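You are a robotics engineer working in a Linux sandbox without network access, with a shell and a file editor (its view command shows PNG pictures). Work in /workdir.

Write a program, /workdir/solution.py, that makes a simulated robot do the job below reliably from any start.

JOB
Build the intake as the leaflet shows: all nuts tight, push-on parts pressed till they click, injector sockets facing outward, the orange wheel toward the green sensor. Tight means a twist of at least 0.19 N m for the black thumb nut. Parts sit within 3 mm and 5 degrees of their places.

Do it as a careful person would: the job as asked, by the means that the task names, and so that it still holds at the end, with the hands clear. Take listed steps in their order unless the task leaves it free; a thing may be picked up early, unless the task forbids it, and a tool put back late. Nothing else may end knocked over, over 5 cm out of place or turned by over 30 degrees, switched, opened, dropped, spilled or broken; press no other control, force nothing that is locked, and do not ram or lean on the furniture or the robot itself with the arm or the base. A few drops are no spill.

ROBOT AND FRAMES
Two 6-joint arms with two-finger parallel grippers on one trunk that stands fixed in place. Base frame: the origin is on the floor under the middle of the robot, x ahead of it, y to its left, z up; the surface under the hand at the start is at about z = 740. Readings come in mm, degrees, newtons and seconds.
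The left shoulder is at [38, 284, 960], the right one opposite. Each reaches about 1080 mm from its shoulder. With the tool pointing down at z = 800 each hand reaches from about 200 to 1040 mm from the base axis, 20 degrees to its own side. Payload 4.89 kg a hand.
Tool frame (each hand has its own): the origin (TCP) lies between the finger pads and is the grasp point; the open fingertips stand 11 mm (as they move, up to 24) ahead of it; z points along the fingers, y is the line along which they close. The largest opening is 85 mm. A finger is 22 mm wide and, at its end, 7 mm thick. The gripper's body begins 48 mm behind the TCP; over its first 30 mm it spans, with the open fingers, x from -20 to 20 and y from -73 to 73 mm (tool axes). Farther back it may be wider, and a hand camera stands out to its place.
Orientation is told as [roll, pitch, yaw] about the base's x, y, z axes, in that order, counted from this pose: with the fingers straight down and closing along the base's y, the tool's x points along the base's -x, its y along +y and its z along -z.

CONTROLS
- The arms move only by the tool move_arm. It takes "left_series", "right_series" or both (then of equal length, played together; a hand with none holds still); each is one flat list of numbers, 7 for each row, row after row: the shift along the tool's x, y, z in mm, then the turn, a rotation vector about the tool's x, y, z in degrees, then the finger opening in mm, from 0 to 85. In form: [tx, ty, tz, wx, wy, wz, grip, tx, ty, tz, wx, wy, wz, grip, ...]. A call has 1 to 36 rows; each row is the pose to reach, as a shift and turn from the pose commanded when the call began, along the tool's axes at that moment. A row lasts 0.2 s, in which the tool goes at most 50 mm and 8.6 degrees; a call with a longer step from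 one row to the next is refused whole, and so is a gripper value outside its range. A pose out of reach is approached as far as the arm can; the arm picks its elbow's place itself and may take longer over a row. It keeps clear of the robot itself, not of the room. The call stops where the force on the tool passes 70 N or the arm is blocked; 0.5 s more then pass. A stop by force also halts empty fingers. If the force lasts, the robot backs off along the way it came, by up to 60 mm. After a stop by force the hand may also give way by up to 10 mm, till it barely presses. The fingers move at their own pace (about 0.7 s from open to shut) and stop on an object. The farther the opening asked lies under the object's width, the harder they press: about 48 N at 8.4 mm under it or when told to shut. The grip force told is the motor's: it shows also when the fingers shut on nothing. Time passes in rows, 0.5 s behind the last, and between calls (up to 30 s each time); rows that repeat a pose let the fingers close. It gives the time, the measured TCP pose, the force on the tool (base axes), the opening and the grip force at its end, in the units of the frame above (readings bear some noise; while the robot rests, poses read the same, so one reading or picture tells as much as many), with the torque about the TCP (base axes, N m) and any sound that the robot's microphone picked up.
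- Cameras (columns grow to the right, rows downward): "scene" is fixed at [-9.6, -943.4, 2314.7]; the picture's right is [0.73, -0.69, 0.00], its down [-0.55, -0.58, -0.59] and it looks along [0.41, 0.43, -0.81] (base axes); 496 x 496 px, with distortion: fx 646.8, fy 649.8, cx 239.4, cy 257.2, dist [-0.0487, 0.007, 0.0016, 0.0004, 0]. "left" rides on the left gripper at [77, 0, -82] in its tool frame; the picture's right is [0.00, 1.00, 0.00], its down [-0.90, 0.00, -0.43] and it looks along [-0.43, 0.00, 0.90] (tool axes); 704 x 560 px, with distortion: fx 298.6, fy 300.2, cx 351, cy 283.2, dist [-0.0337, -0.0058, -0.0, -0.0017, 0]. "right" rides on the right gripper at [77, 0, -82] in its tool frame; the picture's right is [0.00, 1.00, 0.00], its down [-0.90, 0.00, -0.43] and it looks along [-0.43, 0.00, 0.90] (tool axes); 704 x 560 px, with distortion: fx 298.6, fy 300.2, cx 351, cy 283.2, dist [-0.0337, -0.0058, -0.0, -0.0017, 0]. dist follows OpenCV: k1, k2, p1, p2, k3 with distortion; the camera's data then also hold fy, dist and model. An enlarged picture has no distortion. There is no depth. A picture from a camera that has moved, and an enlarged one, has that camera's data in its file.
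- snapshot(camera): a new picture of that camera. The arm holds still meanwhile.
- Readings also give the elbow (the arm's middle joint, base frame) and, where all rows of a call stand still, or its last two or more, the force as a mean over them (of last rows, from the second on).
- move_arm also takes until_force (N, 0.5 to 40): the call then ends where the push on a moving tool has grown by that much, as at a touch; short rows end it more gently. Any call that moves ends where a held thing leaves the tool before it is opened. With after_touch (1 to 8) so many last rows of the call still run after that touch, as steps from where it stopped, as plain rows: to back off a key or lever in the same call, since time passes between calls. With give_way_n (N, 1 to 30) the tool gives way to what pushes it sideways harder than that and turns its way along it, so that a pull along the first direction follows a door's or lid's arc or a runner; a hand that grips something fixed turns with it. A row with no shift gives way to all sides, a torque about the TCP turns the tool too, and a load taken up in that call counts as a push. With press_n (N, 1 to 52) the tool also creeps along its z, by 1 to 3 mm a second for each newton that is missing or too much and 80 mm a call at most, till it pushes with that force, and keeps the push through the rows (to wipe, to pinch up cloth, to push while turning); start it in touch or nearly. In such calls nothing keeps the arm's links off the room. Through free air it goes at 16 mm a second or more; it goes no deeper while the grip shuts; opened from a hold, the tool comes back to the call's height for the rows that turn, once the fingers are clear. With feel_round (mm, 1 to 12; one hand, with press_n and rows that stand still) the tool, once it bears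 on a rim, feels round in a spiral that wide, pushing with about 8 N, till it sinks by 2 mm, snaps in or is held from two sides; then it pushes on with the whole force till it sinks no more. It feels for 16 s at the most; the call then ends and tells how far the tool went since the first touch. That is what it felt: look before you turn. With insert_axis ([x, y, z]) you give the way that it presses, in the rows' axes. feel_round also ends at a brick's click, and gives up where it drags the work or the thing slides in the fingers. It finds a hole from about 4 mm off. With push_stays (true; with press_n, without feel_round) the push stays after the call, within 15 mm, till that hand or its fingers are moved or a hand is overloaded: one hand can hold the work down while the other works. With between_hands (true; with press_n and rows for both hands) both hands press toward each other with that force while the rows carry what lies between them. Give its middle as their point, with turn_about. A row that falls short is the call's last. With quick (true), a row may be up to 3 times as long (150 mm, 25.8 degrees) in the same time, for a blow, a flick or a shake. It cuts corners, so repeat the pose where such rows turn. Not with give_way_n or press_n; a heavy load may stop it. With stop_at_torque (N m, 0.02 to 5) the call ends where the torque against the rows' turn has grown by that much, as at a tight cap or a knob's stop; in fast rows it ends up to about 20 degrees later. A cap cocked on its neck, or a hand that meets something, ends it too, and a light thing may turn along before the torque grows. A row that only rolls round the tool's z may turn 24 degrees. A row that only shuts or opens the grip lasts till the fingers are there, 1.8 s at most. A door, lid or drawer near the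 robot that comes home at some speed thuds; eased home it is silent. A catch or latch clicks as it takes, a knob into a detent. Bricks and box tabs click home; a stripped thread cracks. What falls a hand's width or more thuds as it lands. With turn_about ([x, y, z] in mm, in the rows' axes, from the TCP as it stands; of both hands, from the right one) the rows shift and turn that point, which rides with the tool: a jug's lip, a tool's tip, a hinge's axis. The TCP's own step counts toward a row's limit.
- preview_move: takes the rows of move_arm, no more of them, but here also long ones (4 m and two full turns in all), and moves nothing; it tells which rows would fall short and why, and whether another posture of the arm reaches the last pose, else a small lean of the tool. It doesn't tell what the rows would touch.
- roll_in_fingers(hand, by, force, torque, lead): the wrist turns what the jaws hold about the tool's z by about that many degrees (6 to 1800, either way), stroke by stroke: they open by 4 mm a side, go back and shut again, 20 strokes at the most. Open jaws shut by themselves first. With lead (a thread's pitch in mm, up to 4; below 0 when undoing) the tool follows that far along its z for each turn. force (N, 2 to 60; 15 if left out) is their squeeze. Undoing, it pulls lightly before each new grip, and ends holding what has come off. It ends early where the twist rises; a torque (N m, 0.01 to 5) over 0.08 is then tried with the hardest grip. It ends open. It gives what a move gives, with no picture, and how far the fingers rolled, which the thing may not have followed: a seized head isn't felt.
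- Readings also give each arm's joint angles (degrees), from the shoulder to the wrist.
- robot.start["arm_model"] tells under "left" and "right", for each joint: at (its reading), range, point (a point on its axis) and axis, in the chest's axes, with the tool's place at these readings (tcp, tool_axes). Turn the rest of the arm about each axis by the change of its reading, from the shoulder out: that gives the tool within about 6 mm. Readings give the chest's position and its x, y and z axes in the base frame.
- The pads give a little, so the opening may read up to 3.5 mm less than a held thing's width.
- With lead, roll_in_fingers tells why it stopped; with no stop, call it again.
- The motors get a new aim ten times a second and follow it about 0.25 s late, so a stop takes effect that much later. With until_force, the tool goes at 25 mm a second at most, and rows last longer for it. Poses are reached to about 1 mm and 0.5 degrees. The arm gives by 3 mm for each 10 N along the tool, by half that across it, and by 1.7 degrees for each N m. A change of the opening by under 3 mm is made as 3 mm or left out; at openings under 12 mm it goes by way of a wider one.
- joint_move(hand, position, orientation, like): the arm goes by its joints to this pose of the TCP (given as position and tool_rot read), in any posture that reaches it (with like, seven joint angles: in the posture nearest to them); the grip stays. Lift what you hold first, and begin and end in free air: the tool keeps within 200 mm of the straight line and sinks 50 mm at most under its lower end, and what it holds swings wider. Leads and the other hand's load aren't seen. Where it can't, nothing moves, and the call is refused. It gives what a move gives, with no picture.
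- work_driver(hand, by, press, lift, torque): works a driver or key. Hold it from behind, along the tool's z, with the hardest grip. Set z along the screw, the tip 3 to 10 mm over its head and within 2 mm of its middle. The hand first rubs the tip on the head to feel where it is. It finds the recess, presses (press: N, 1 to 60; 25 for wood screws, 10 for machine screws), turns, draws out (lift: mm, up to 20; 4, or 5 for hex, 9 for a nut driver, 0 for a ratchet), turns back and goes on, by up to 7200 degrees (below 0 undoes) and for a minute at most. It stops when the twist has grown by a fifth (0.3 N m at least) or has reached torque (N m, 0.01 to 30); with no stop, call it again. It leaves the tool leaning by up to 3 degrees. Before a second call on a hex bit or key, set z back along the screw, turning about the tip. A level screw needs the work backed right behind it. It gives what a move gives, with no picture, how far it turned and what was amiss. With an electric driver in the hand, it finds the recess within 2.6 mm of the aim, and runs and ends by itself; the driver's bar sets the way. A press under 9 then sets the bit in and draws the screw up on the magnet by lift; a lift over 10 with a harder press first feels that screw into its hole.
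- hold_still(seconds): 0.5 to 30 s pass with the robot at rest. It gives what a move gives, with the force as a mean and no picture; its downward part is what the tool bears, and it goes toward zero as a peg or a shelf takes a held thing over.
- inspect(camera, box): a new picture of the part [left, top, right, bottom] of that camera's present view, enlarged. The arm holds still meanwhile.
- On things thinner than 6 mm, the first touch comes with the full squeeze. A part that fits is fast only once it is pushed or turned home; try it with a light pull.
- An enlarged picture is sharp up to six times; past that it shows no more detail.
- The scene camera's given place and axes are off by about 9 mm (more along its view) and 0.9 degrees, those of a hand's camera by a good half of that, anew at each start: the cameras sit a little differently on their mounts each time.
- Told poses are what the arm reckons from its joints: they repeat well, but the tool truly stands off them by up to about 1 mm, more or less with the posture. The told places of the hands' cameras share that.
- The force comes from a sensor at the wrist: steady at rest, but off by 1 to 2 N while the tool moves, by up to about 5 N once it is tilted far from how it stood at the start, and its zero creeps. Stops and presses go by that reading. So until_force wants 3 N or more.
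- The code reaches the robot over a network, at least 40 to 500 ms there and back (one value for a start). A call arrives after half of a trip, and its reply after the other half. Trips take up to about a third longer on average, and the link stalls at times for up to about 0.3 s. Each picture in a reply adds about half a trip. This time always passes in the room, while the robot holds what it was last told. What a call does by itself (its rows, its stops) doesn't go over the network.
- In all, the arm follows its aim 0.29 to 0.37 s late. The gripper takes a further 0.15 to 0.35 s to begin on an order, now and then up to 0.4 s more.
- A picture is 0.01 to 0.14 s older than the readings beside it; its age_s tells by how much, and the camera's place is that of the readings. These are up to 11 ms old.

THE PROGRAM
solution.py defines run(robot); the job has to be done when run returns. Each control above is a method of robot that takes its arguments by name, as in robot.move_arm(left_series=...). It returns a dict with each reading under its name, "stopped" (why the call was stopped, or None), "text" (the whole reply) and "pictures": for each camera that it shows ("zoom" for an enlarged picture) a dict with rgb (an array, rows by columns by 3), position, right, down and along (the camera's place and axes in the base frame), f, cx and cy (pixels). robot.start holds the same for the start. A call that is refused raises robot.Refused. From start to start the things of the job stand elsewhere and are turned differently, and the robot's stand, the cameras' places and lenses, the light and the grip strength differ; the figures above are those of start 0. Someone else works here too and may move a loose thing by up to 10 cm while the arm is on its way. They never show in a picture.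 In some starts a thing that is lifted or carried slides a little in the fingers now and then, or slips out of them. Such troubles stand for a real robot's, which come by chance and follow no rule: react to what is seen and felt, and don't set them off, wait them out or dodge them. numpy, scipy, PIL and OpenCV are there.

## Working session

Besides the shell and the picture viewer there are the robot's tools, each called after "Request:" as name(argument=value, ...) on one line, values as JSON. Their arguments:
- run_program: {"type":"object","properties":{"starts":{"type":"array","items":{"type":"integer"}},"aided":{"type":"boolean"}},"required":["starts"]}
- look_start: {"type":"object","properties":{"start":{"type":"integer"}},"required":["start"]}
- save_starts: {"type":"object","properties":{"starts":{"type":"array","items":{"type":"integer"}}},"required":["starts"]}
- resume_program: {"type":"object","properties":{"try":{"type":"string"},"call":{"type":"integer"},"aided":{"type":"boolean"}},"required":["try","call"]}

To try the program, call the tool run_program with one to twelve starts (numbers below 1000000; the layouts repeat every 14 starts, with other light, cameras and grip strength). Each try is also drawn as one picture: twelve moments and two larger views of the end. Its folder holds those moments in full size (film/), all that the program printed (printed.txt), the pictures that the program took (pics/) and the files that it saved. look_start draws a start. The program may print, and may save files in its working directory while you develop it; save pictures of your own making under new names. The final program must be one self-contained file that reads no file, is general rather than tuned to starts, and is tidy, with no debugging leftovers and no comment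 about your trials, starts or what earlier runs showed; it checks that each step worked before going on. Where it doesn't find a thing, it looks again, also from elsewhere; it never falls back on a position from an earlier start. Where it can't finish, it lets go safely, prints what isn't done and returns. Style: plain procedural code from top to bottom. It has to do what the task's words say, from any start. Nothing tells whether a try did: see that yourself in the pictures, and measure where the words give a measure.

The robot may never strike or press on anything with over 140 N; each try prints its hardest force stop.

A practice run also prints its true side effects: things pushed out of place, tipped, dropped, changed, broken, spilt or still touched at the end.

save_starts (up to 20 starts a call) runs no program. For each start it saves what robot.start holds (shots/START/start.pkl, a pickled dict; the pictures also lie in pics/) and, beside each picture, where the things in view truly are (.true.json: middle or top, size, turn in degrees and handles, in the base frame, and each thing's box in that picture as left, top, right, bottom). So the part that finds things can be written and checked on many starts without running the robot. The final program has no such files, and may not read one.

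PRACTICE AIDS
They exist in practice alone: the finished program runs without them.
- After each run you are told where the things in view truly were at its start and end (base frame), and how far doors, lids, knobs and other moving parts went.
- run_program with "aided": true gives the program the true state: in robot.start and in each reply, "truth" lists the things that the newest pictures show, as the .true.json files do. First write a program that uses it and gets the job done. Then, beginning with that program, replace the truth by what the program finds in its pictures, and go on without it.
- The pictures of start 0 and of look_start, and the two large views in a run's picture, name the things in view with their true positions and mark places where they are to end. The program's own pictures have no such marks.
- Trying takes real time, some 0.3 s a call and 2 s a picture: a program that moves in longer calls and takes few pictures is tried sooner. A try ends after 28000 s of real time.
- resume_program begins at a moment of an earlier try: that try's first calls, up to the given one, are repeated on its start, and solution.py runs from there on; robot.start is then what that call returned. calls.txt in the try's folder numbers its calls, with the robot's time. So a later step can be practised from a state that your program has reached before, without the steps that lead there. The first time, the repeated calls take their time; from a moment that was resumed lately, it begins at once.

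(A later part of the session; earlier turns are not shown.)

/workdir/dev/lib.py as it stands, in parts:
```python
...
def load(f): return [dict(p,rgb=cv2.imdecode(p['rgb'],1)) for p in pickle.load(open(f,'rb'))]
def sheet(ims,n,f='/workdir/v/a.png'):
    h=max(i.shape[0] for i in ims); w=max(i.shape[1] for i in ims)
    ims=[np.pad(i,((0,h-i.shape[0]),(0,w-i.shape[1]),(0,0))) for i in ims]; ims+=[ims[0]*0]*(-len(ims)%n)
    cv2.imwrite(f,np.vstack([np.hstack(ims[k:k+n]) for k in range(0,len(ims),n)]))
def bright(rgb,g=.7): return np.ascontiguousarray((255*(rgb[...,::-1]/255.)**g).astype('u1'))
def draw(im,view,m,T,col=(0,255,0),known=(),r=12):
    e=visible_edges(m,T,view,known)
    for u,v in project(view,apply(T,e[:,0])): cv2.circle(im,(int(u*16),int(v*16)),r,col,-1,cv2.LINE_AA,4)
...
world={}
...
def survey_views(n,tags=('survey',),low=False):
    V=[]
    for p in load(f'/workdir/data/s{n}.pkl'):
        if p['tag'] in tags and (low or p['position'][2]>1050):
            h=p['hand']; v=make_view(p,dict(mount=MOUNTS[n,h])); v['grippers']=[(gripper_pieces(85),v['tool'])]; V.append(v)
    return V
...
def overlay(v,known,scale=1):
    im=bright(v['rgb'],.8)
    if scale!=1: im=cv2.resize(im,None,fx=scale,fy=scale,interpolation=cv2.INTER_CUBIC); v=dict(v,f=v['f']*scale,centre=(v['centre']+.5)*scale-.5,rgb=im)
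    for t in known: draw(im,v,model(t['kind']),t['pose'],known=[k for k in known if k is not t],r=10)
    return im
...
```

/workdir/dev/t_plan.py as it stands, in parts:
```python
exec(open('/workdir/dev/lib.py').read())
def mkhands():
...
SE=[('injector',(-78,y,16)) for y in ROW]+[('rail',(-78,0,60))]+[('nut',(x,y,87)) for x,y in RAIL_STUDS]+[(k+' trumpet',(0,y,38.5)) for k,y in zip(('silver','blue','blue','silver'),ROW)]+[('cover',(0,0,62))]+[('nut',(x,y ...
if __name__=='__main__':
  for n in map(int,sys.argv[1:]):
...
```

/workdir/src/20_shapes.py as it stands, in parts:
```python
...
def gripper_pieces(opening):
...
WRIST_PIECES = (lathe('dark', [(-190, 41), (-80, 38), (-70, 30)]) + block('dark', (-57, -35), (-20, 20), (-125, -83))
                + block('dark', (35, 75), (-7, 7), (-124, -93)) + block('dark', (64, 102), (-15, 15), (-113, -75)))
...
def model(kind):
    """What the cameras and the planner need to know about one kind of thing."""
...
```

```bash
cd /workdir && cut -c1-220 runs/014_start0/log.txt | grep -v "find_again\|-> True" | head -330
```

```text
 202    0.0  === STEP 4 rail cpu 1
 202    0.0  route_for rail[730.  72. 754.] arr
 202    0.0   -> leg[right w19 (6, 4, 0) last=True cost4.2]
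 203  400.6  examine rail[730.  72. 754.] (right) [737.   57.5 774.9]l0
 206  404.2    search rail [206, 205] 1.51(0.85)@731,72 0.81(0.50)@740,51 0.80(0.51)@735,63
 206  404.2   fit rail v [206, 205] q0.66 [-0.   0.  -0.1] [ 0.  0. -0.]
 206  404.2   fit rail v [206, 205] q0.66 [-0.   0.  -0.1] [0. 0. 0.]
 206  404.2  route_for rail[731.  72. 754.] arr
 206  404.2   -> leg[right w19 (6, 4, 0) last=True cost4.2]
 207  407.3  grasp right rail[731.  72. 754.] [737.9  56.9 774.9]l0 19
 209  411.4   width 19.9 lean 0
 210  412.9  insert right base[ 773. -170.  788.] [-78.  -0.  60.]l180 6
 210  412.9   line_up right base[ 773. -170.  788.] [-78.  -0.  60.]l180 True
 211  418.3    look_at_held right
 212  418.3     fit rail v [212] q0.70 [ 0.4 -0.1  0.5] [ 0.   0.2 -0.1]
 212  418.3     fit rail v [212] q0.70 [ 0.4 -0.1  0.7] [ 0.1  0.2 -0.1]
 213  418.3    fit base v [213, 212] q0.60 [-0.3 -0.3 -1.9] [-0.2  0.3 -0. ]
 215  421.6   press right [ 729.8 -170.3  799.9]l180 [ 0.2 -0.6 -1.9] 60
 216  422.7      . [0.4 0.3 3. ] F [ 0.4 -0.6 -2. ] M [0.08, 0.06, 0.0] w 19.9
 217  423.8      . [0.1 0.2 0. ] F [ 0.4 -1.2 -1.5] M [0.18, 0.07, 0.01] w 19.9
 218  424.9      . [ 0.1  0.1 -1.2] F [ 0.2 -0.3  2. ] M [0.23, 0.2, 0.05] w 19.9
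 219  426.0      . [ 0.   0.2 -1.3] F [-0.7 -0.9  8.2] M [0.03, 0.34, 0.01] w 19.9
 220  427.1      . [-0.1  0.2 -1.3] F [-1.8 -1.6 14.5] M [0.06, 0.52, 0.02] w 19.9
 221  428.1      . [ 0.1  0.2 -1.5] F [-3.6 -1.8 20.5] M [0.04, 0.53, 0.01] w 19.9
 222  429.2      . [ 0.1  0.2 -1.5] F [-1.1 -1.6 26.1] M [-0.01, 0.47, 0.01] w 19.9
 223  430.3      . [ 0.2  0.2 -1.6] F [-2.6 -2.6 31.9] M [0.04, 0.52, 0.02] w 19.9
 224  431.4      . [ 0.2  0.2 -1.6] F [-2.4 -0.8 37.5] M [-0.02, 0.51, 0.01] w 19.9
 225  432.5      . [ 0.2  0.2 -1.6] F [-4.2 -1.3 43.6] M [-0.01, 0.53, 0.01] w 19.9
 226  433.6      . [ 0.5  0.4 -7.6] F [-4.2 -0.8 37.1] M [0.14, 0.44, 0.0] w 19.9
 227  435.1      . [ 0.   0.8 -7.6] F [-0.5  0.4  0.2] M [0.06, -0.01, -0.06] w 19.9
 227  435.1    -> -7.55
 229  438.6  check_seated right rail[ 716. -178.  806.] [ 729.8 -170.3  799.9]l180
 230  438.6   fit rail v [230] q0.71 [ 0.6  0.5 -1.1] [-0.3  0.3  0.3]
 230  438.6  === STEP 5 nut cpu 3
 230  438.6  route_for nut[535. 140. 748.] arr
 230  438.6   -> leg[left w23 (6, 4, 0) last=True cost5.3]
 230  438.6  route_for nut[795. 252. 748.] arr
 230  438.6   -> leg[left w23 (6, 4, 0) last=True cost5.8]
 230  438.6  route_for nut[722. 296. 748.] arr
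 230  438.6   -> leg[left w23 (6, 4, 0) last=True cost5.6]
 230  438.6  route_for nut[599. 319. 748.] arr
 230  438.6   -> leg[left w23 (6, 4, 0) last=True cost5.3]
 231  442.5  examine nut[599. 319. 748.] (left) [599.2 318.7 767.8]l1
 235  450.6    search nut [235] 1.27(0.82)@602,318 1.23(0.82)@602,318 1.16(0.80)@603,318 1.05(0.70)@599,320
 235  450.6   fit nut v [235] q0.45 [-0. -0. -0.] [ 0.   0.  -0.3]
 235  450.6   fit nut v [235] q0.45 [-0. -0. -0.] [ 0.   0.  -0.1]
 235  450.6  route_for nut[602. 317. 752.] arr
 235  450.6   -> leg[left w23 (6, 4, 0) last=False cost9.0]
 236  455.5  grasp left nut[602. 317. 752.] [586.1 321.6 766.2]l45 23.20
 238  459.7   width 22.6 lean 45
 239  461.1  put_down left [560. 345. 740.]l180 6
 241  467.9   look_at_held left
 242  467.9    fit nut v [242] q0.35 [0.3 0.  0.4] [-0.  -0.2 -0. ]
 242  467.9    fit nut v [242] q0.39 [ 2.2 -0.1  6.9] [-0.  -3.6 -0. ]
 246  474.6  route_for nut[561. 346. 748.] arr
 246  474.6   -> leg[left w23 (6, 4, 0) last=True cost5.2]
 246  474.6  examine nut[561. 346. 748.] (left) [560.5 345.5 767.7]l0
 249  477.7    search nut [249] 1.37(0.67)@560,341 1.18(0.55)@563,344 1.05(0.67)@562,344 0.76(0.43)@556,347
 249  477.7   fit nut v [249] q0.71 [ 0.2 -0.2 -0. ] [ 0.1 -0.1 -2.8]
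 249  477.7   fit nut v [249] q0.71 [ 0. -0. -0.] [ 0.1 -0.1  0.1]
 249  477.7  route_for nut[560. 341. 752.] arr
 249  477.7   -> leg[left w23 (6, 4, 0) last=False cost8.7]
 250  482.7  grasp left nut[560. 341. 752.] [573.5 353.7 764.3]l52 23.20
 252  486.9   width 23.0 lean 52
 253  488.3  put_down left [560. 345. 740.]l180 6
 255  494.9   look_at_held left
 256  494.9    fit nut v [256] q0.87 [-1.3  0.1  0. ] [ 0.1  0.4 -0.1]
 256  494.9    fit nut v [256] q0.90 [-1.9  0.1  0.8] [ 0.3  0.5 -0.1]
 260  501.6  route_for nut[560. 345. 748.] arr
 260  501.6   -> leg[left w23 (6, 4, 0) last=True cost5.2]
 261  503.7  examine nut[560. 345. 748.] (left) [560.4 345.5 767.7]l0
 264  506.3    search nut [264] 1.29(0.83)@562,345 1.13(0.77)@560,347 1.08(0.67)@558,347 0.98(0.59)@558,341
 264  506.3   fit nut v [264] q0.47 [-0.  -0.1  0. ] [ 0.   0.1 -0.6]
 264  506.3   fit nut v [264] q0.47 [-0. -0.  0.] [ 0.   0.1 -0.3]
 264  506.3  route_for nut[562. 345. 752.] arr
 264  506.3   -> leg[left w23 (6, 4, 0) last=False cost8.9]
 265  511.1  grasp left nut[562. 345. 752.] [545.5 345.4 766.3]l45 23.20
 267  515.2   width 23.0 lean 45
 268  516.7  put_down left [560. 345. 740.]l180 6
 270  523.2   look_at_held left
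 271  523.2    fit nut v [271] q0.38 [0.5 0.1 0.4] [ 0.  -0.2  0. ]
 271  523.2    fit nut v [271] q0.40 [ 1.1 -0.   8.5] [-0.  -1.5 -0. ]
 275  529.9  route_for nut[561. 345. 748.] arr
 275  529.9   -> leg[left w23 (6, 4, 0) last=True cost5.2]
 276  532.1  examine nut[561. 345. 748.] (left) [560.6 345.  767.7]l0
 279  534.7    search nut [279] 1.37(0.65)@558,343 1.21(0.58)@561,345 0.92(0.51)@563,344 0.66(0.30)@562,348
 279  534.7   fit nut v [279] q0.72 [-0. -0. -0.] [ 0.1 -0.1 -0.1]
 279  534.7   fit nut v [279] q0.72 [-0. -0. -0.] [ 0.1 -0.1  0. ]
 279  534.7  route_for nut[558. 343. 752.] arr
 279  534.7   -> leg[left w23 (6, 4, 0) last=False cost8.7]
 280  539.6  grasp left nut[558. 343. 752.] [571.5 355.5 764.4]l52 23.20
 282  543.8   width 23.0 lean 52
 283  545.3  put_down left [560. 345. 740.]l180 6
 285  551.8   look_at_held left
 286  551.8    fit nut v [286] q0.86 [-0.6  0.1  0.5] [ 0.1  0.7 -0. ]
 286  551.8    fit nut v [286] q0.90 [-1.7  0.1  1.8] [ 0.2  0.8 -0.1]
 290  558.7  route_for nut[560. 345. 748.] arr
 290  558.7   -> leg[left w23 (6, 4, 0) last=True cost5.2]
 291  560.8  examine nut[560. 345. 748.] (left) [560.4 345.2 767.7]l0
 294  563.4    search nut [294] 1.28(0.84)@562,345 1.25(0.83)@562,346 1.23(0.84)@560,345 1.14(0.73)@558,348
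 294  563.4   fit nut v [294] q0.46 [-0.1 -0.  -0. ] [-0.  -0.   0.5]
 294  563.4   fit nut v [294] q0.46 [-0. -0. -0.] [-0. -0. -0.]
 294  563.4  route_for nut[562. 345. 752.] arr
 294  563.4   -> leg[left w23 (6, 4, 0) last=False cost8.9]
 295  568.2  grasp left nut[562. 345. 752.] [545.5 345.8 766.3]l45 23.20
 297  572.1   width 23.0 lean 45
 298  573.6  put_down left [560. 345. 740.]l180 6
 300  580.2   look_at_held left
 301  580.2    fit nut v [301] q0.41 [0.2 0.1 0.3] [ 0.  -0.1  0. ]
 301  580.2    fit nut v [301] q0.42 [1.3 0.2 7.8] [ 0.  -1.1  0. ]
 305  586.8  route_for nut[560. 345. 748.] arr
 305  586.8   -> leg[left w23 (6, 4, 0) last=True cost5.2]
 306  589.0  examine nut[560. 345. 748.] (left) [560.2 344.8 767.7]l0
 309  591.6    search nut [309] 1.04(0.62)@558,342 1.01(0.54)@563,345 0.84(0.45)@559,342 0.61(0.25)@561,349
 309  591.6   fit nut v [309] q0.48 [ 0.5  0.8 -0. ] [  0.   -0.  -18.2]
 309  591.6   fit nut v [309] q0.72 [-0.   0.2 -0. ] [  0.1  -0.1 -10.3]
 309  591.6  route_for nut[558. 343. 752.] arr
 309  591.6   -> leg[left w23 (6, 4, 0) last=False cost8.7]
 310  596.5  grasp left nut[558. 343. 752.] [571.2 355.7 764.2]l52 23.20
 312  600.6   width 23.0 lean 52
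 313  602.1  put_down left [560. 345. 740.]l180 6
 315  608.7   look_at_held left
 316  608.7    fit nut v [316] q0.84 [-0.6  0.1  0.6] [ 0.1  0.2 -0.1]
 316  608.7    fit nut v [316] q0.88 [-1.6  0.1  1.9] [ 0.2 -0.3 -0. ]
 320  615.4  route_for nut[561. 345. 748.] arr
 320  615.4   -> leg[left w23 (6, 4, 0) last=True cost5.2]
 320  615.4  === STEP 5 nut cpu 21
 320  615.4  route_for nut[535. 140. 748.] arr
 320  615.4   -> leg[left w23 (6, 4, 0) last=True cost5.3]
 320  615.4  route_for nut[795. 252. 748.] arr
 320  615.4   -> leg[left w23 (6, 4, 0) last=True cost5.8]
 320  615.4  route_for nut[722. 296. 748.] arr
 320  615.4   -> leg[left w23 (6, 4, 0) last=True cost5.6]
 320  615.4  route_for nut[561. 345. 748.] arr
 320  615.4   -> leg[left w23 (6, 4, 0) last=True cost5.2]
 321  619.0  examine nut[535. 140. 748.] (left) [534.3 139.8 768. ]l2
 324  621.9    search nut [324] 1.27(0.83)@537,139 1.27(0.81)@537,141 1.23(0.82)@534,140 1.13(0.73)@533,142
 324  621.9   fit nut v [324] q0.43 [-0.  0.  0.] [ 0.  0. -0.]
 324  621.9   fit nut v [324] q0.43 [0. 0. 0.] [0.  0.  0.1]
 324  621.9  route_for nut[537. 139. 752.] arr
 324  621.9   -> leg[left w23 (6, 4, 0) last=False cost9.1]
 325  626.7  grasp left nut[537. 139. 752.] [521.  142.4 766.2]l45 23.20
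 327  630.7   width 21.8 lean 45
 328  632.2  put_down left [560. 185. 740.]l180 6
 329  637.8   look_at_held left
 330  637.8    fit nut v [330] q0.37 [0.3 0.1 0.2] [ 0. -0.  0.]
 330  637.8    fit nut v [330] q0.41 [1.4 0.1 7.8] [ 0.  -2.3  0. ]
 334  644.4  route_for nut[560. 185. 748.] arr
 334  644.4   -> leg[left w23 (6, 4, 0) last=True cost5.3]
 334  644.4  examine nut[560. 185. 748.] (left) [560.4 185.1 767.7]l0
 337  647.5    search nut [337] 1.17(0.74)@564,182 1.00(0.57)@564,183 0.98(0.62)@559,182 0.88(0.48)@560,179
 337  647.5   fit nut v [337] q0.44 [ 0.1 -0.   0. ] [ 0.   0.2 -0.5]
 337  647.5   fit nut v [337] q0.44 [-0. -0.  0.] [ 0.   0.2 -0.2]
 337  647.5  route_for nut[564. 182. 752.] arr
 337  647.5   -> leg[left w23 (6, 4, 0) last=False cost9.1]
 338  652.3  grasp left nut[564. 182. 752.] [547.5 184.3 766.4]l44 23.20
 340  656.5   width 23.8 lean 44
 341  658.0  put_down left [560. 185. 740.]l180 6
 342  663.6   look_at_held left
 343  663.6    fit nut v [343] q0.69 [ 0.3  0.  -0.2] [0.  0.1 0. ]
 343  663.6    fit nut v [343] q0.68 [ 1.9 -0.1 -2.3] [-0.  1. -0.]
 347  670.1  route_for nut[560. 185. 748.] arr
 347  670.1   -> leg[left w23 (6, 4, 0) last=True cost5.3]
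 348  672.4  examine nut[560. 185. 748.] (left) [559.8 185.  767.7]l0
 351  675.0    search nut [351] 1.29(0.84)@556,190 1.24(0.84)@554,191 1.22(0.77)@556,193 0.91(0.51)@553,187
 351  675.0   fit nut v [351] q0.46 [ 0. -0. -0.] [ 0.1  0.2 -0. ]
 351  675.0   fit nut v [351] q0.46 [-0. -0. -0.] [ 0.1  0.3 -0.2]
 351  675.0  route_for nut[556. 190. 752.] arr
 351  675.0   -> leg[left w23 (6, 4, 0) last=False cost9.0]
 352  679.9  grasp left nut[556. 190. 752.] [540.8 195.1 766.5]l44 23.20
 356  687.5   TROUBLE the fingers missed the nut
 356  687.5  === STEP 5 nut cpu 30
 356  687.5  route_for nut[556. 190. 752.] arr
 356  687.5   -> leg[left w23 (6, 4, 0) last=False cost9.0]
 356  687.5  route_for nut[795. 252. 748.] arr
 356  687.5   -> leg[left w23 (6, 4, 0) last=True cost5.8]
 356  687.5  route_for nut[722. 296. 748.] arr
 356  687.5   -> leg[left w23 (6, 4, 0) last=True cost5.6]
 356  687.5  route_for nut[561. 345. 748.] arr
 356  687.5   -> leg[left w23 (6, 4, 0) last=True cost5.2]
 356  687.5  examine nut[722. 296. 748.] (left) [722.2 295.7 767.8]l1
 359  692.7    search nut [359] 1.26(0.83)@724,295 1.24(0.85)@722,295 1.23(0.84)@722,296 1.18(0.79)@723,297
 359  692.7   fit nut v [359] q0.45 [ 0.3  0.4 -0. ] [-0.   0.   6.4]
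 359  692.7   fit nut v [359] q0.46 [-0.  0. -0.] [ 0.  -0.   0.3]
 359  692.7  route_for nut[725. 296. 752.] arr
 359  692.7   -> leg[left w23 (6, 4, 0) last=False cost9.5]
 360  697.3  grasp left nut[725. 296. 752.] [708.6 291.9 766.2]l45 23.20
 362  701.5   width 22.2 lean 45
 363  703.0  put_down left [640. 405. 740.]l180 6
 365  709.5   look_at_held left
 366  709.5    fit nut v [366] q0.39 [0.  0.  0.3] [ 0.  -0.1  0. ]
 366  709.5    fit nut v [366] q0.39 [3.3 0.  6.2] [-0.  -2.1  0. ]
 370  716.1  route_for nut[640. 405. 748.] arr
 370  716.1   -> leg[left w23 (6, 4, 0) last=True cost5.4]
 370  716.1  examine nut[640. 405. 748.] (left) [640.5 404.7 767.7]l0
 373  719.0    search nut [373] 1.34(0.62)@636,405 0.96(0.54)@636,403 0.94(0.49)@640,407 0.89(0.48)@636,404
 373  719.0   fit nut v [373] q0.71 [-0.  0. -0.] [ 0.  -0.1 -0. ]
 373  719.0   fit nut v [373] q0.71 [-0.  0. -0.] [ 0.1 -0.1  0.1]
 373  719.0  route_for nut[636. 405. 752.] arr
 373  719.0   -> leg[left w23 (6, 4, 0) last=False cost9.1]
 374  724.2  grasp left nut[636. 405. 752.] [648.4 417.7 764.3]l52 23.20
 376  728.3   width 23.0 lean 52
 377  729.8  put_down left [640. 405. 740.]l180 6
 379  736.3   look_at_held left
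 380  736.3    fit nut v [380] q0.88 [-0.6  0.1  0.4] [ 0.   0.4 -0. ]
 380  736.3    fit nut v [380] q0.90 [-1.3  0.1  1.3] [ 0.1  0.3 -0. ]
 384  743.1  route_for nut[640. 405. 748.] arr
 384  743.1   -> leg[left w23 (6, 4, 0) last=True cost5.4]
 385  745.1  examine nut[640. 405. 748.] (left) [640.2 404.9 767.8]l0
 388  747.7    search nut [388] 1.30(0.84)@642,405 1.17(0.81)@640,407 1.16(0.81)@639,404 1.07(0.74)@638,408
 388  747.7   fit nut v [388] q0.46 [ 0. -0. -0.] [-0.  -0.  -0.1]
 388  747.7   fit nut v [388] q0.46 [ 0. -0. -0.] [-0.  -0.  -0.1]
 388  747.7  route_for nut[642. 405. 752.] arr
 388  747.7   -> leg[left w23 (6, 4, 0) last=False cost9.3]
 389  752.2  grasp left nut[642. 405. 752.] [625.5 401.4 766.2]l45 23.20
 391  756.4   width 22.2 lean 45
 392  757.8  put_down left [640. 405. 740.]l180 6
 393  763.5   look_at_held left
 394  763.5    fit nut v [394] q0.36 [0.1 0.2 0.4] [ 0.  -0.2  0. ]
 394  763.5    fit nut v [394] q0.39 [ 1.4 -0.3  7.8] [-0.1 -2.1 -0. ]
 398  770.1  route_for nut[640. 405. 748.] arr
 398  770.1   -> leg[left w23 (6, 4, 0) last=True cost5.4]
 398  770.1  examine nut[640. 405. 748.] (left) [640.3 404.8 767.7]l0
 401  773.0    search nut [401] 1.20(0.55)@643,403 1.02(0.61)@641,401 0.91(0.47)@641,401 0.89(0.52)@645,400
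 401  773.0   fit nut v [401] q0.64 [ 0. -0. -0.] [ 0.   0.  -0.1]
 401  773.0   fit nut v [401] q0.64 [-0.  0. -0.] [0. 0. 0.]
 401  773.0  route_for nut[643. 403. 752.] arr
 401  773.0   -> leg[left w23 (6, 4, 0) last=False cost9.3]
 402  778.0  grasp left nut[643. 403. 752.] [631.  391.6 766.2]l45 23.20
 404  782.1   width 23.0 lean 45
 405  783.6  put_down left [640. 405. 740.]l180 6
 407  790.1   look_at_held left
 408  790.1    fit nut v [408] q0.80 [0.  0.  0.2] [0.  0.2 0. ]
 408  790.1    fit nut v [408] q0.81 [-0.1  0.1  0.4] [0.  1.3 0. ]
 412  796.9  route_for nut[640. 405. 748.] arr
 412  796.9   -> leg[left w23 (6, 4, 0) last=True cost5.4]
 413  798.8  examine nut[640. 405. 748.] (left) [639.8 405.1 767.7]l0
 416  801.4    search nut [416] 1.26(0.80)@639,407 1.25(0.78)@638,407 1.23(0.79)@639,404 1.15(0.69)@638,404
 416  801.4   fit nut v [416] q0.46 [ 0.  0. -0.] [-0.1  0.1  0.1]
 416  801.4   fit nut v [416] q0.46 [ 0. -0. -0.] [-0.1  0.1 -0.2]
 416  801.4  route_for nut[639. 407. 752.] arr
 416  801.4   -> leg[left w23 (6, 4, 0) last=False cost9.3]
 417  806.4  grasp left nut[639. 407. 752.] [625.2 397.3 766.2]l45 23.20
 419  810.6   width 22.2 lean 45
 420  812.1  put_down left [640. 405. 740.]l180 6
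 421  817.7   look_at_held left
 422  817.7    fit nut v [422] q0.36 [0.8 0.2 0.2] [ 0.  -0.1  0. ]
 422  817.7    fit nut v [422] q0.44 [-1.1  0.  10.3] [ 0.  -2.3  0. ]
 426  824.3  route_for nut[640. 404. 748.] arr
 426  824.3   -> leg[left w23 (6, 4, 0) last=True cost5.4]
 426  824.3  examine nut[640. 404. 748.] (left) [640.4 404.4 767.7]l0
 429  827.2    search nut [429] 1.18(0.37)@637,403 0.85(0.29)@635,401 0.83(0.28)@634,401 0.69(0.28)@642,402
 429  827.2   fit nut v [429] q0.82 [ 0.1 -0.1 -0. ] [ 0.1 -0.1 -0.4]
 429  827.2   fit nut v [429] q0.82 [-0.  0. -0.] [ 0. -0.  0.]
 429  827.2  route_for nut[637. 403. 752.] arr
 429  827.2   -> leg[left w23 (6, 4, 0) last=False cost9.4]
 430  832.2  grasp left nut[637. 403. 752.] [625.5 391.4 766.1]l45 23.20
 432  836.1   width 23.0 lean 45
 433  837.6  put_down left [640. 405. 740.]l180 6
 435  844.2   look_at_held left
 436  844.2    fit nut v [436] q0.80 [-0.   0.  -0.6] [0.  0.4 0. ]
 436  844.2    fit nut v [436] q0.79 [ 0.3  0.  -0.9] [0.  0.8 0. ]
 440  851.0  route_for nut[640. 405. 748.] arr
 440  851.0   -> leg[left w23 (6, 4, 0) last=True cost5.4]
 440  851.0  === STEP 5 nut cpu 45
 440  851.0  route_for nut[556. 190. 752.] arr
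 440  851.0   -> leg[left w23 (6, 4, 0) last=False cost9.0]
 440  851.0  route_for nut[795. 252. 748.] arr
 440  851.0   -> leg[left w23 (6, 4, 0) last=True cost5.8]
 440  851.0  route_for nut[640. 405. 748.] arr
 440  851.0   -> leg[left w23 (6, 4, 0) last=True cost5.4]
 440  851.0  route_for nut[561. 345. 748.] arr
 440  851.0   -> leg[left w23 (6, 4, 0) last=True cost5.2]
 441  854.7  examine nut[795. 252. 748.] (left) [794.  252.2 768. ]l2
 444  857.7    search nut [444] 1.10(0.69)@794,250 0.99(0.57)@797,253 0.92(0.51)@792,255 0.65(0.34)@801,256
 444  857.7   fit nut v [444] q0.41 [-0. -0.  0.] [-0.  0. -0.]
 444  857.7   fit nut v [444] q0.41 [ 0. -0.  0.] [-0.   0.   0.1]
 444  857.7  route_for nut[794. 250. 752.] arr
 444  857.7   -> leg[left w23 (6, 4, 0) last=False cost9.8]
 445  863.2  grasp left nut[794. 250. 752.] [800.3 267.  764.1]l53 23.20
 447  867.4   width 23.0 lean 53
 448  868.8  put_down left [620. 265. 740.]l180 6
 450  875.3   look_at_held left
 451  875.3    fit nut v [451] q0.47 [-0.9  0.1 -0.1] [-0.  -0.1  0. ]
 451  875.3    fit nut v [451] q0.54 [-2.6  0.1  2.8] [-0.  -3.6  0. ]
 455  882.1  route_for nut[620. 265. 748.] arr
 455  882.1   -> leg[left w23 (6, 4, 0) last=True cost5.4]
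 456  884.2  examine nut[620. 265. 748.] (left) [620.  265.1 767.7]l0
 459  886.8    search nut [459] 1.61(0.79)@623,264 1.12(0.75)@623,265 1.10(0.70)@626,263 1.03(0.64)@619,264
 459  886.8   fit nut v [459] q0.82 [ 0.  0. -0.] [0.  0.1 0. ]
 459  886.8   fit nut v [459] q0.82 [ 0.  0. -0.] [0. 0. 0.]
 459  886.8  route_for nut[623. 264. 752.] arr
 459  886.8   -> leg[left w23 (6, 4, 0) last=False cost9.3]
 460  891.6  grasp left nut[623. 264. 752.] [607.3 268.4 766.2]l45 23.20
 462  895.8   width 23.0 lean 45
 463  897.3  put_down left [620. 265. 740.]l180 6
 465  903.8   look_at_held left
 466  903.8    fit nut v [466] q0.85 [0.3 0.1 0.3] [0.  0.2 0. ]
 466  903.8    fit nut v [466] q0.86 [0.3 0.1 0.5] [-0.   1.4  0. ]
 470  910.5  route_for nut[619. 265. 748.] arr
 470  910.5   -> leg[left w23 (6, 4, 0) last=True cost5.4]
 471  912.6  examine nut[619. 265. 748.] (left) [619.4 265.3 767.7]l0
 473  915.4    search nut [473] 1.39(0.80)@568,187 1.26(0.86)@570,187 1.23(0.83)@570,189 0.31(0.18)@495,265
 474  915.4    search nut [474] 1.43(0.77)@620,265 1.32(0.87)@622,264 1.24(0.85)@620,266 0.87(0.53)@617,263
 474  915.4   fit nut v [474] q0.74 [0.2 0.2 0. ] [-0.  0. -0.]
 474  915.4   fit nut v [474] q0.74 [0. 0. 0.] [-0.   0.  -0.2]
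 474  915.4  route_for nut[620. 265. 748.] arr
 474  915.4   -> leg[left w23 (6, 4, 0) last=True cost5.4]
 475  919.2  grasp left nut[620. 265. 748.] [620.2 265.4 767.7]l0 23.20
 477  923.2   width 23.0 lean 0
 478  924.7  insert left base[ 773. -170.  788.] [-106.   64.   87.]l180 6
 478  924.7   line_up left base[ 773. -170.  788.] [-106.   64.   87.]l180 True
 479  928.4    look_at_held left
 480  928.4     fit nut v [480] q0.86 [ 0.1  0.1 -0. ] [ 0.  -0.3 -0. ]
 480  928.4     fit nut v [480] q0.86 [0.1 0.1 0. ] [ 0.1 -0.4 -0. ]
 481  928.4    fit base v [481, 480] q0.53 [ 0.7  0.1 -2.3] [-0.1  0.2 -0.1]
 482  930.2    look_at_held left
 483  930.2     fit nut v [483] q0.87 [-0. -0.  0.] [ 0. -0.  0.]
 483  930.2     fit nut v [483] q0.87 [-0.1 -0.   0.1] [ 0.1 -0.1 -0. ]
 484  930.2    fit base v [484, 483] q0.58 [ 0.8  0.3 -2.4] [-0.2  0.1 -0.1]
 486  933.1   start_thread left
 487  938.4      . [-1.1 -0.   4.9] F [-7.5  4.2  3.2] M [-0.22, 0.15, 0.04] w 23.0
 488  939.7      . [-1.1 -0.   4.9] F [-4.8  1.1  0.1] M [-0.07, 0.02, 0.03] w 23.0
 489  940.6      . [-1.1  0.   5. ] F [-13.2   6.8   2.6] M [-0.22, 0.34, 0.01] w 23.0
 489  940.6   tighten left
 490 1002.1    REPLY roll_in_fingers {'fingers rolled': 890.0, 'strokes': 6}
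 490 1002.1      . [ 0.8 -0.   2.4] F [ 0.1 -0.2 -0.2] M [0.02, 0.0, 0.01] w 34.7
 491 1064.0    REPLY roll_in_fingers {'fingers rolled': 900.0, 'strokes': 6}
 491 1064.0      . [-1.1 -0.   0.3] F [ 0.   0.  -0.5] M [0.0, 0.0, 0.02] w 34.7
 492 1088.3    REPLY roll_in_fingers {'stopped': 'the twist at the wrist rose to the torque asked for', 'fingers rolled': 105.0, 'strokes': 3}
```

```bash
cd /workdir && cut -c1-220 runs/014_start0/log.txt | grep -v "find_again\|-> True" | sed -n '331,420p'
cat > dev/sv.py <<'P'
# usage: sv.py run id... : show views with the fits / known things drawn
exec(open('/workdir/dev/lib.py').read())
def stream(run):
    f=open(glob.glob('/workdir/runs/%s*/views.pkl'%run)[0],'rb'); V={}; F=[]
    while True:
        try: r=pickle.load(f)
        except Exception: break
        if 'fit' in r: F.append(r)
        else: V[r['id']]=r
    return V,F
def getview(V,i):
    v=dict(V[i]); v['rgb']=cv2.imdecode(v['rgb'],1); world['wood']=v['wood']; world['table']=v['table']; world['things']=v['things']
    v['grippers']=[(gripper_pieces(round(min(85,v['opening']))),v['tool']),(gripper_pieces(round(min(85,v['other'][0])))+WRIST_PIECES,v['other'][1])]
    return v
if __name__=='__main__':
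    V,F=stream(sys.argv[1]); ims=[]
    for a in sys.argv[2:]:
        i=int(a.rstrip('rk')); v=getview(V,i); im=bright(v['rgb'],.7)
        if a[-1]=='k': im=overlay(v,[t for t in v['things'] if not t.get('hand')])
        elif a[-1]!='r':
            for f in F:
                if i in f['ids'] and f['fit']!='pads': last=f; draw(im,v,model(f['fit']),f['T'],r=9)
        cv2.putText(im,a,(5,20),0,.7,(255,0,255),2); s=min(1,560/im.shape[1]) if len(sys.argv)>4 else 1
        ims.append(cv2.resize(im,None,fx=s,fy=s,interpolation=cv2.INTER_AREA))
    sheet(ims,min(3,len(ims)) if len(ims)!=4 else 2)
P
python dev/sv.py 014 235 474 480 212 230 481
```

```text
 492 1088.3      . [-0.7  0.2 -0.1] F [ 0.4  0.  -0.3] M [0.0, 0.05, 0.02] w 34.3
 493 1089.8  check_seated left nut[ 702. -106.  834.] [ 702.8 -105.8  826.5]l180
 494 1089.8   fit nut v [494] q0.81 [0.  0.3 0. ] [-0.1 -0.   0. ]
 494 1089.8  === STEP 6 nut cpu 56
 494 1089.8  route_for nut[568. 187. 748.] arr
 494 1089.8   -> leg[right w23 (6, 4, 0) last=True cost5.5]
 494 1089.8  route_for nut[640. 405. 748.] arr
 494 1089.8   -> leg[left w23 (6, 4, 0) last=False cost3.1]
 494 1089.8  route_for nut[561. 345. 748.] arr
 494 1089.8   -> leg[right w23 (6, 4, 0) last=True cost6.6]
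 495 1093.9  examine nut[568. 187. 748.] (right) [568.4 187.4 767.7]l0
 501 1107.5    search nut [501] 1.34(0.66)@567,183 1.15(0.70)@567,185 1.13(0.66)@567,180 1.11(0.66)@569,182
 501 1107.5   fit nut v [501] q0.69 [-0.2  0.3 -0. ] [-0.   0.  -1.7]
 501 1107.5   fit nut v [501] q0.69 [ 0.3 -0.3 -0. ] [0.  0.  0.4]
 501 1107.5  route_for nut[567. 183. 748.] arr
 501 1107.5   -> leg[right w23 (6, 4, 0) last=True cost5.5]
 502 1110.9  grasp right nut[567. 183. 748.] [567.3 182.9 767.7]l0 23.20
 504 1115.0   width 22.2 lean 0
 505 1116.5  insert right base[ 773. -170.  788.] [-106.  -64.   87.]l180 6
 505 1116.5   line_up right base[ 773. -170.  788.] [-106.  -64.   87.]l180 True
 506 1118.1    REPLY move_arm {'stopped': 'stopped in row 5 (right hand): the held thing left the tool; the commanded pose is now the measured one'}
 506 1118.1    TROUBLE the nut slipped out
 506 1118.1  forget nut[620. 105. 817.]
 507 1120.4  === STEP 6 nut cpu 60
 507 1120.4  route_for nut[640. 405. 748.] arr
 507 1120.4   -> leg[left w23 (6, 4, 0) last=False cost3.0]
 507 1120.4  route_for nut[561. 345. 748.] arr
 507 1120.4   -> leg[right w23 (6, 4, 0) last=True cost6.6]
 508 1124.3  examine nut[561. 345. 748.] (right) [560.6 345.3 767.7]l0
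 511 1126.9    search nut [511] 1.30(0.85)@562,346 1.29(0.82)@562,346 1.19(0.79)@561,342 1.17(0.82)@560,347
 511 1126.9   fit nut v [511] q0.47 [ 0.  -0.2 -0. ] [-0.1  0.1 -5.4]
 511 1126.9   fit nut v [511] q0.48 [ 0.  -0.4 -0. ] [ 0.1 -0.1 -7.4]
 511 1126.9  route_for nut[562. 346. 752.] arr
 511 1126.9   -> leg[left w23 (6, 4, 0) last=False cost9.0]
 512 1130.6  examine nut[562. 346. 752.] (left) [549.4 335.5 766.3]l45
 517 1142.8    search nut [517] 1.64(0.74)@562,346 1.58(0.69)@562,346 1.24(0.68)@568,350 1.11(0.69)@557,343
 517 1142.8   fit nut v [517] q0.90 [0. 0. 0.] [ 0.   0.  -0.4]
 517 1142.8   fit nut v [517] q0.90 [ 0. -0.  0.] [0. 0. 0.]
 517 1142.8  route_for nut[562. 346. 748.] arr
 517 1142.8   -> leg[right w23 (6, 4, 0) last=True cost6.7]
 517 1142.8  examine nut[562. 346. 748.] (right) [561.5 345.8 767.7]l0
 522 1156.4    search nut [522] 1.30(0.83)@562,346 1.23(0.77)@562,346 1.22(0.79)@561,344 0.80(0.51)@563,341
 522 1156.4   fit nut v [522] q0.47 [-0. -0. -0.] [-0.2  0.2 -0.1]
 522 1156.4   fit nut v [522] q0.47 [ 0. -0. -0.] [-0.2  0.2 -0.1]
 522 1156.4  route_for nut[562. 346. 752.] arr
 522 1156.4   -> leg[left w23 (6, 4, 0) last=False cost9.0]
 522 1156.4  examine nut[562. 346. 752.] (left) [551.4 333.9 766.5]l44
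 527 1170.5    search nut [527] 1.58(0.69)@561,346 1.23(0.69)@566,351 1.12(0.64)@555,342 0.99(0.55)@552,337
 527 1170.5   fit nut v [527] q0.89 [0. 0. 0.] [-0.  0.  0.]
 527 1170.5   fit nut v [527] q0.89 [-0. -0.  0.] [-0.  0. -0.]
 527 1170.5  route_for nut[561. 346. 748.] arr
 527 1170.5   -> leg[right w23 (6, 4, 0) last=True cost6.7]
 527 1170.5  examine nut[561. 346. 748.] (right) [561.2 345.8 767.7]l0
 532 1184.3    search nut [532] 1.31(0.84)@562,346 1.28(0.84)@561,347 1.18(0.79)@561,344 1.18(0.80)@562,347
 532 1184.3   fit nut v [532] q0.47 [-0.1 -0.  -0. ] [ 0. -0.  0.]
 532 1184.3   fit nut v [532] q0.47 [ 0.  0. -0.] [-0.   0.   0.1]
 532 1184.3  route_for nut[562. 346. 752.] arr
 532 1184.3   -> leg[left w23 (6, 4, 0) last=False cost9.1]
 532 1184.3  examine nut[562. 346. 752.] (left) [551.7 333.4 766.2]l45
 537 1198.5    search nut [537] 1.62(0.74)@561,346 1.23(0.68)@567,352 1.23(0.67)@567,352 1.03(0.58)@556,337
 537 1198.5   fit nut v [537] q0.88 [-0. -0.  0.] [0.  0.  0.2]
 537 1198.5   fit nut v [537] q0.88 [-0. -0.  0.] [0.  0.  0.1]
 537 1198.5  route_for nut[561. 346. 748.] arr
 537 1198.5   -> leg[right w23 (6, 4, 0) last=True cost6.7]
 537 1198.5  === STEP 6 nut cpu 72
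 537 1198.5  route_for nut[640. 405. 748.] arr
 537 1198.5   -> leg[left w23 (6, 4, 0) last=False cost3.0]
 537 1198.5  route_for nut[561. 346. 748.] arr
 537 1198.5   -> leg[right w23 (6, 4, 0) last=True cost6.7]
 537 1198.5  examine nut[561. 346. 748.] (right) [561.4 345.9 767.7]l0
 542 1214.2    search nut [542] 1.31(0.84)@562,346 1.22(0.81)@561,344 1.22(0.80)@560,346 1.17(0.79)@561,344
 542 1214.2   fit nut v [542] q0.47 [ 0.   0.1 -0. ] [-0.   0.   0.5]
 542 1214.2   fit nut v [542] q0.46 [ 0.4 -0.4  0. ] [ -0.2   0.3 -11. ]
 542 1214.2  route_for nut[562. 346. 752.] arr
 542 1214.2   -> leg[left w23 (6, 4, 0) last=False cost9.0]
 542 1214.2  examine nut[562. 346. 752.] (left) [549.7 334.9 766.2]l45
 547 1228.2    search nut [547] 1.61(0.73)@561,346 1.11(0.66)@556,343 1.09(0.62)@561,346 1.08(0.57)@559,344
 547 1228.2   fit nut v [547] q0.89 [0. 0. 0.] [-0.   0.  -0.5]
 547 1228.2   fit nut v [547] q0.89 [ 0. -0. -0.] [-0.   0.  -0.4]
 547 1228.2  route_for nut[561. 346. 748.] arr
 547 1228.2   -> leg[right w23 (6, 4, 0) last=True cost6.7]
 547 1228.2  examine nut[561. 346. 748.] (right) [561.3 345.9 767.7]l0
 552 1241.9    search nut [552] 1.29(0.84)@562,347 1.25(0.75)@562,346 1.21(0.81)@560,342 1.20(0.74)@557,346
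 552 1241.9   fit nut v [552] q0.45 [0.1 0.1 0. ] [-0.2  0.2  1. ]
 552 1241.9   fit nut v [552] q0.48 [ 0.1 -0.5 -0. ] [-0.   0.  -8.1]
 552 1241.9  route_for nut[562. 346. 752.] arr
 552 1241.9   -> leg[left w23 (6, 4, 0) last=False cost8.9]
 552 1241.9  examine nut[562. 346. 752.] (left) [549.5 335.9 766.4]l44
 557 1257.6    search nut [557] 1.60(0.71)@562,346 1.24(0.69)@568,350 1.12(0.66)@557,340 1.09(0.57)@561,345
 557 1257.6   fit nut v [557] q0.89 [0. 0. 0.] [ 0.  -0.   0.8]
```

View /workdir/v/a.png

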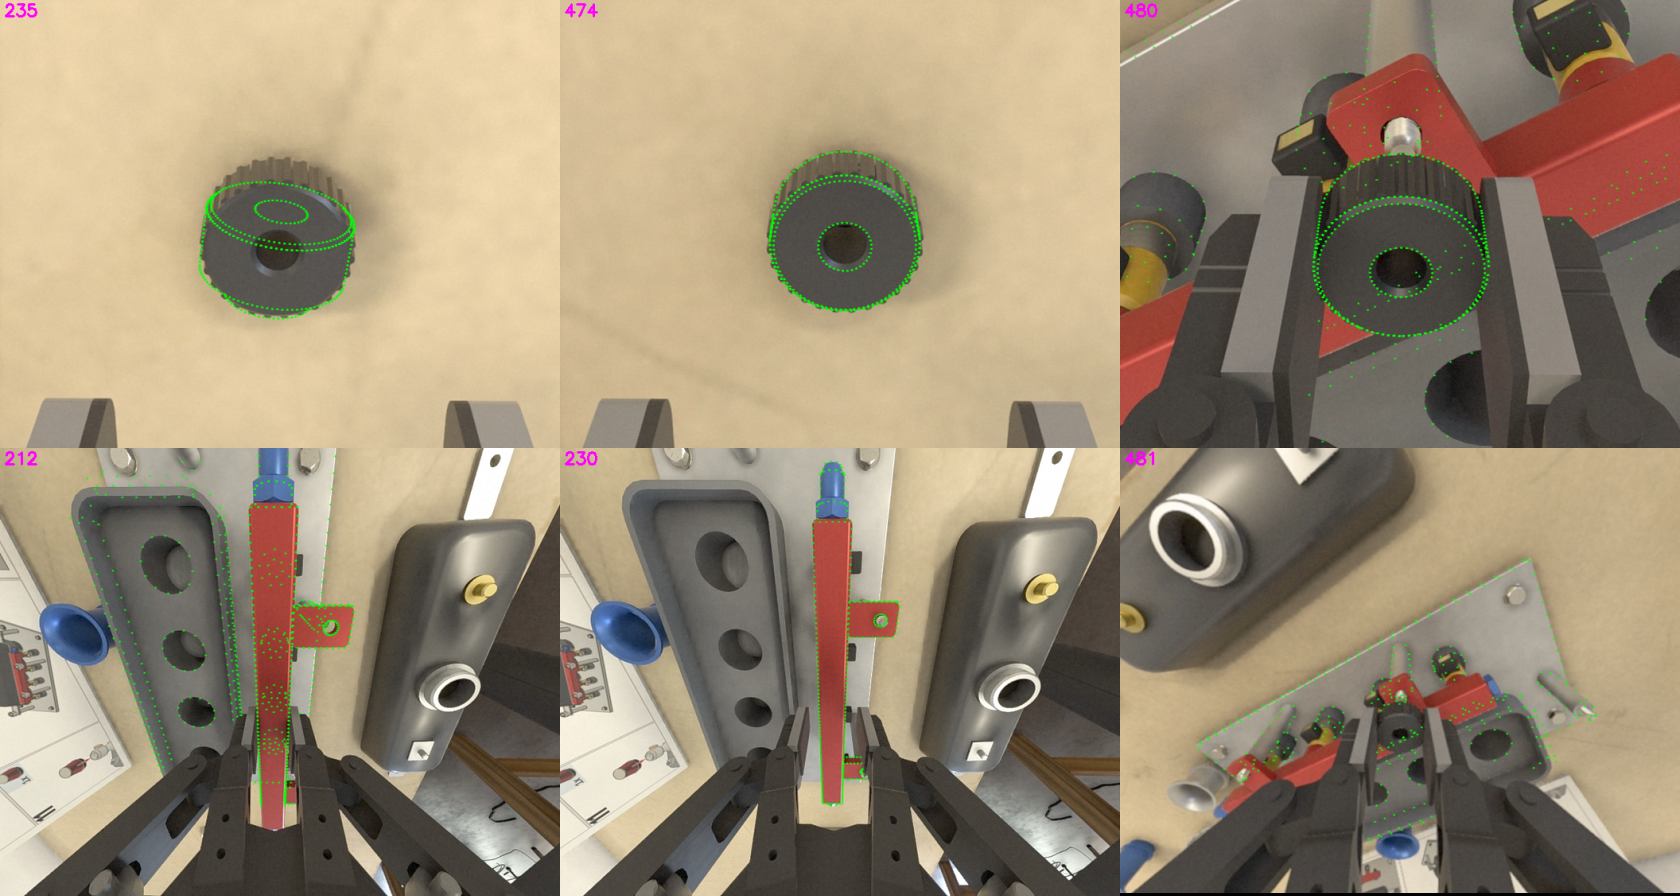

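```bash
cd /workdir && cut -c1-220 runs/014_start0/log.txt | grep -v "find_again\|-> True" | sed -n '421,440p'; tail -5 runs/014_start0/log.txt; tail -3 runs/014_start0/calls.txt;  python dev/sv.py 014 501 249 494 557
```

```text
 557 1257.6   fit nut v [557] q0.89 [0. 0. 0.] [ 0.  -0.   0.9]
 557 1257.6  route_for nut[562. 346. 748.] arr
 557 1257.6   -> leg[right w23 (6, 4, 0) last=True cost6.7]
 557 1257.6  examine nut[562. 346. 748.] (right) [561.6 345.9 767.7]l0
 562 1271.7    search nut [562] 1.28(0.82)@562,346 1.27(0.79)@562,346 1.23(0.87)@560,343 1.10(0.70)@557,345
 562 1271.7   fit nut v [562] q0.47 [ 0.1 -0.   0. ] [-0.2  0.2 -1.2]
 562 1271.7   fit nut v [562] q0.47 [ 0. -0.  0.] [-0.1  0.2 -0.1]
 562 1271.7  route_for nut[562. 346. 752.] arr
 562 1271.7   -> leg[left w23 (6, 4, 0) last=False cost8.9]
 562 1271.7  examine nut[562. 346. 752.] (left) [549.6 335.5 766.4]l44
 562 1271.7   TROUBLE the right arm has no free way
 562 1271.7  === STEP 6 nut cpu 83
 562 1271.7  route_for nut[640. 405. 748.] arr
 562 1271.7   -> leg[left w23 (6, 4, 0) last=False cost3.0]
 562 1271.7  route_for nut[562. 346. 752.] arr
 562 1271.7   -> leg[left w23 (6, 4, 0) last=False cost8.9]
 562 1271.7  examine nut[640. 405. 748.] (left) [640.4 405.  767.7]l0
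 562 1271.7   TROUBLE the right arm has no free way
 562 1271.7  === STEP 6 nut cpu 86
 562 1271.7  route_for nut[640. 405. 748.] arr
 562 1271.7  route_for nut[562. 346. 752.] arr
 562 1271.7   -> leg[left w23 (6, 4, 0) last=False cost8.9]
 562 1271.7  examine nut[562. 346. 752.] (left) [549.6 335.5 766.4]l44
 562 1271.7   TROUBLE the right arm has no free way
 562 1271.7  END cpu 94 rss 179
560 1271.7 s move_arm
561 1271.8 s snapshot
562 1272.0 s inspect
```

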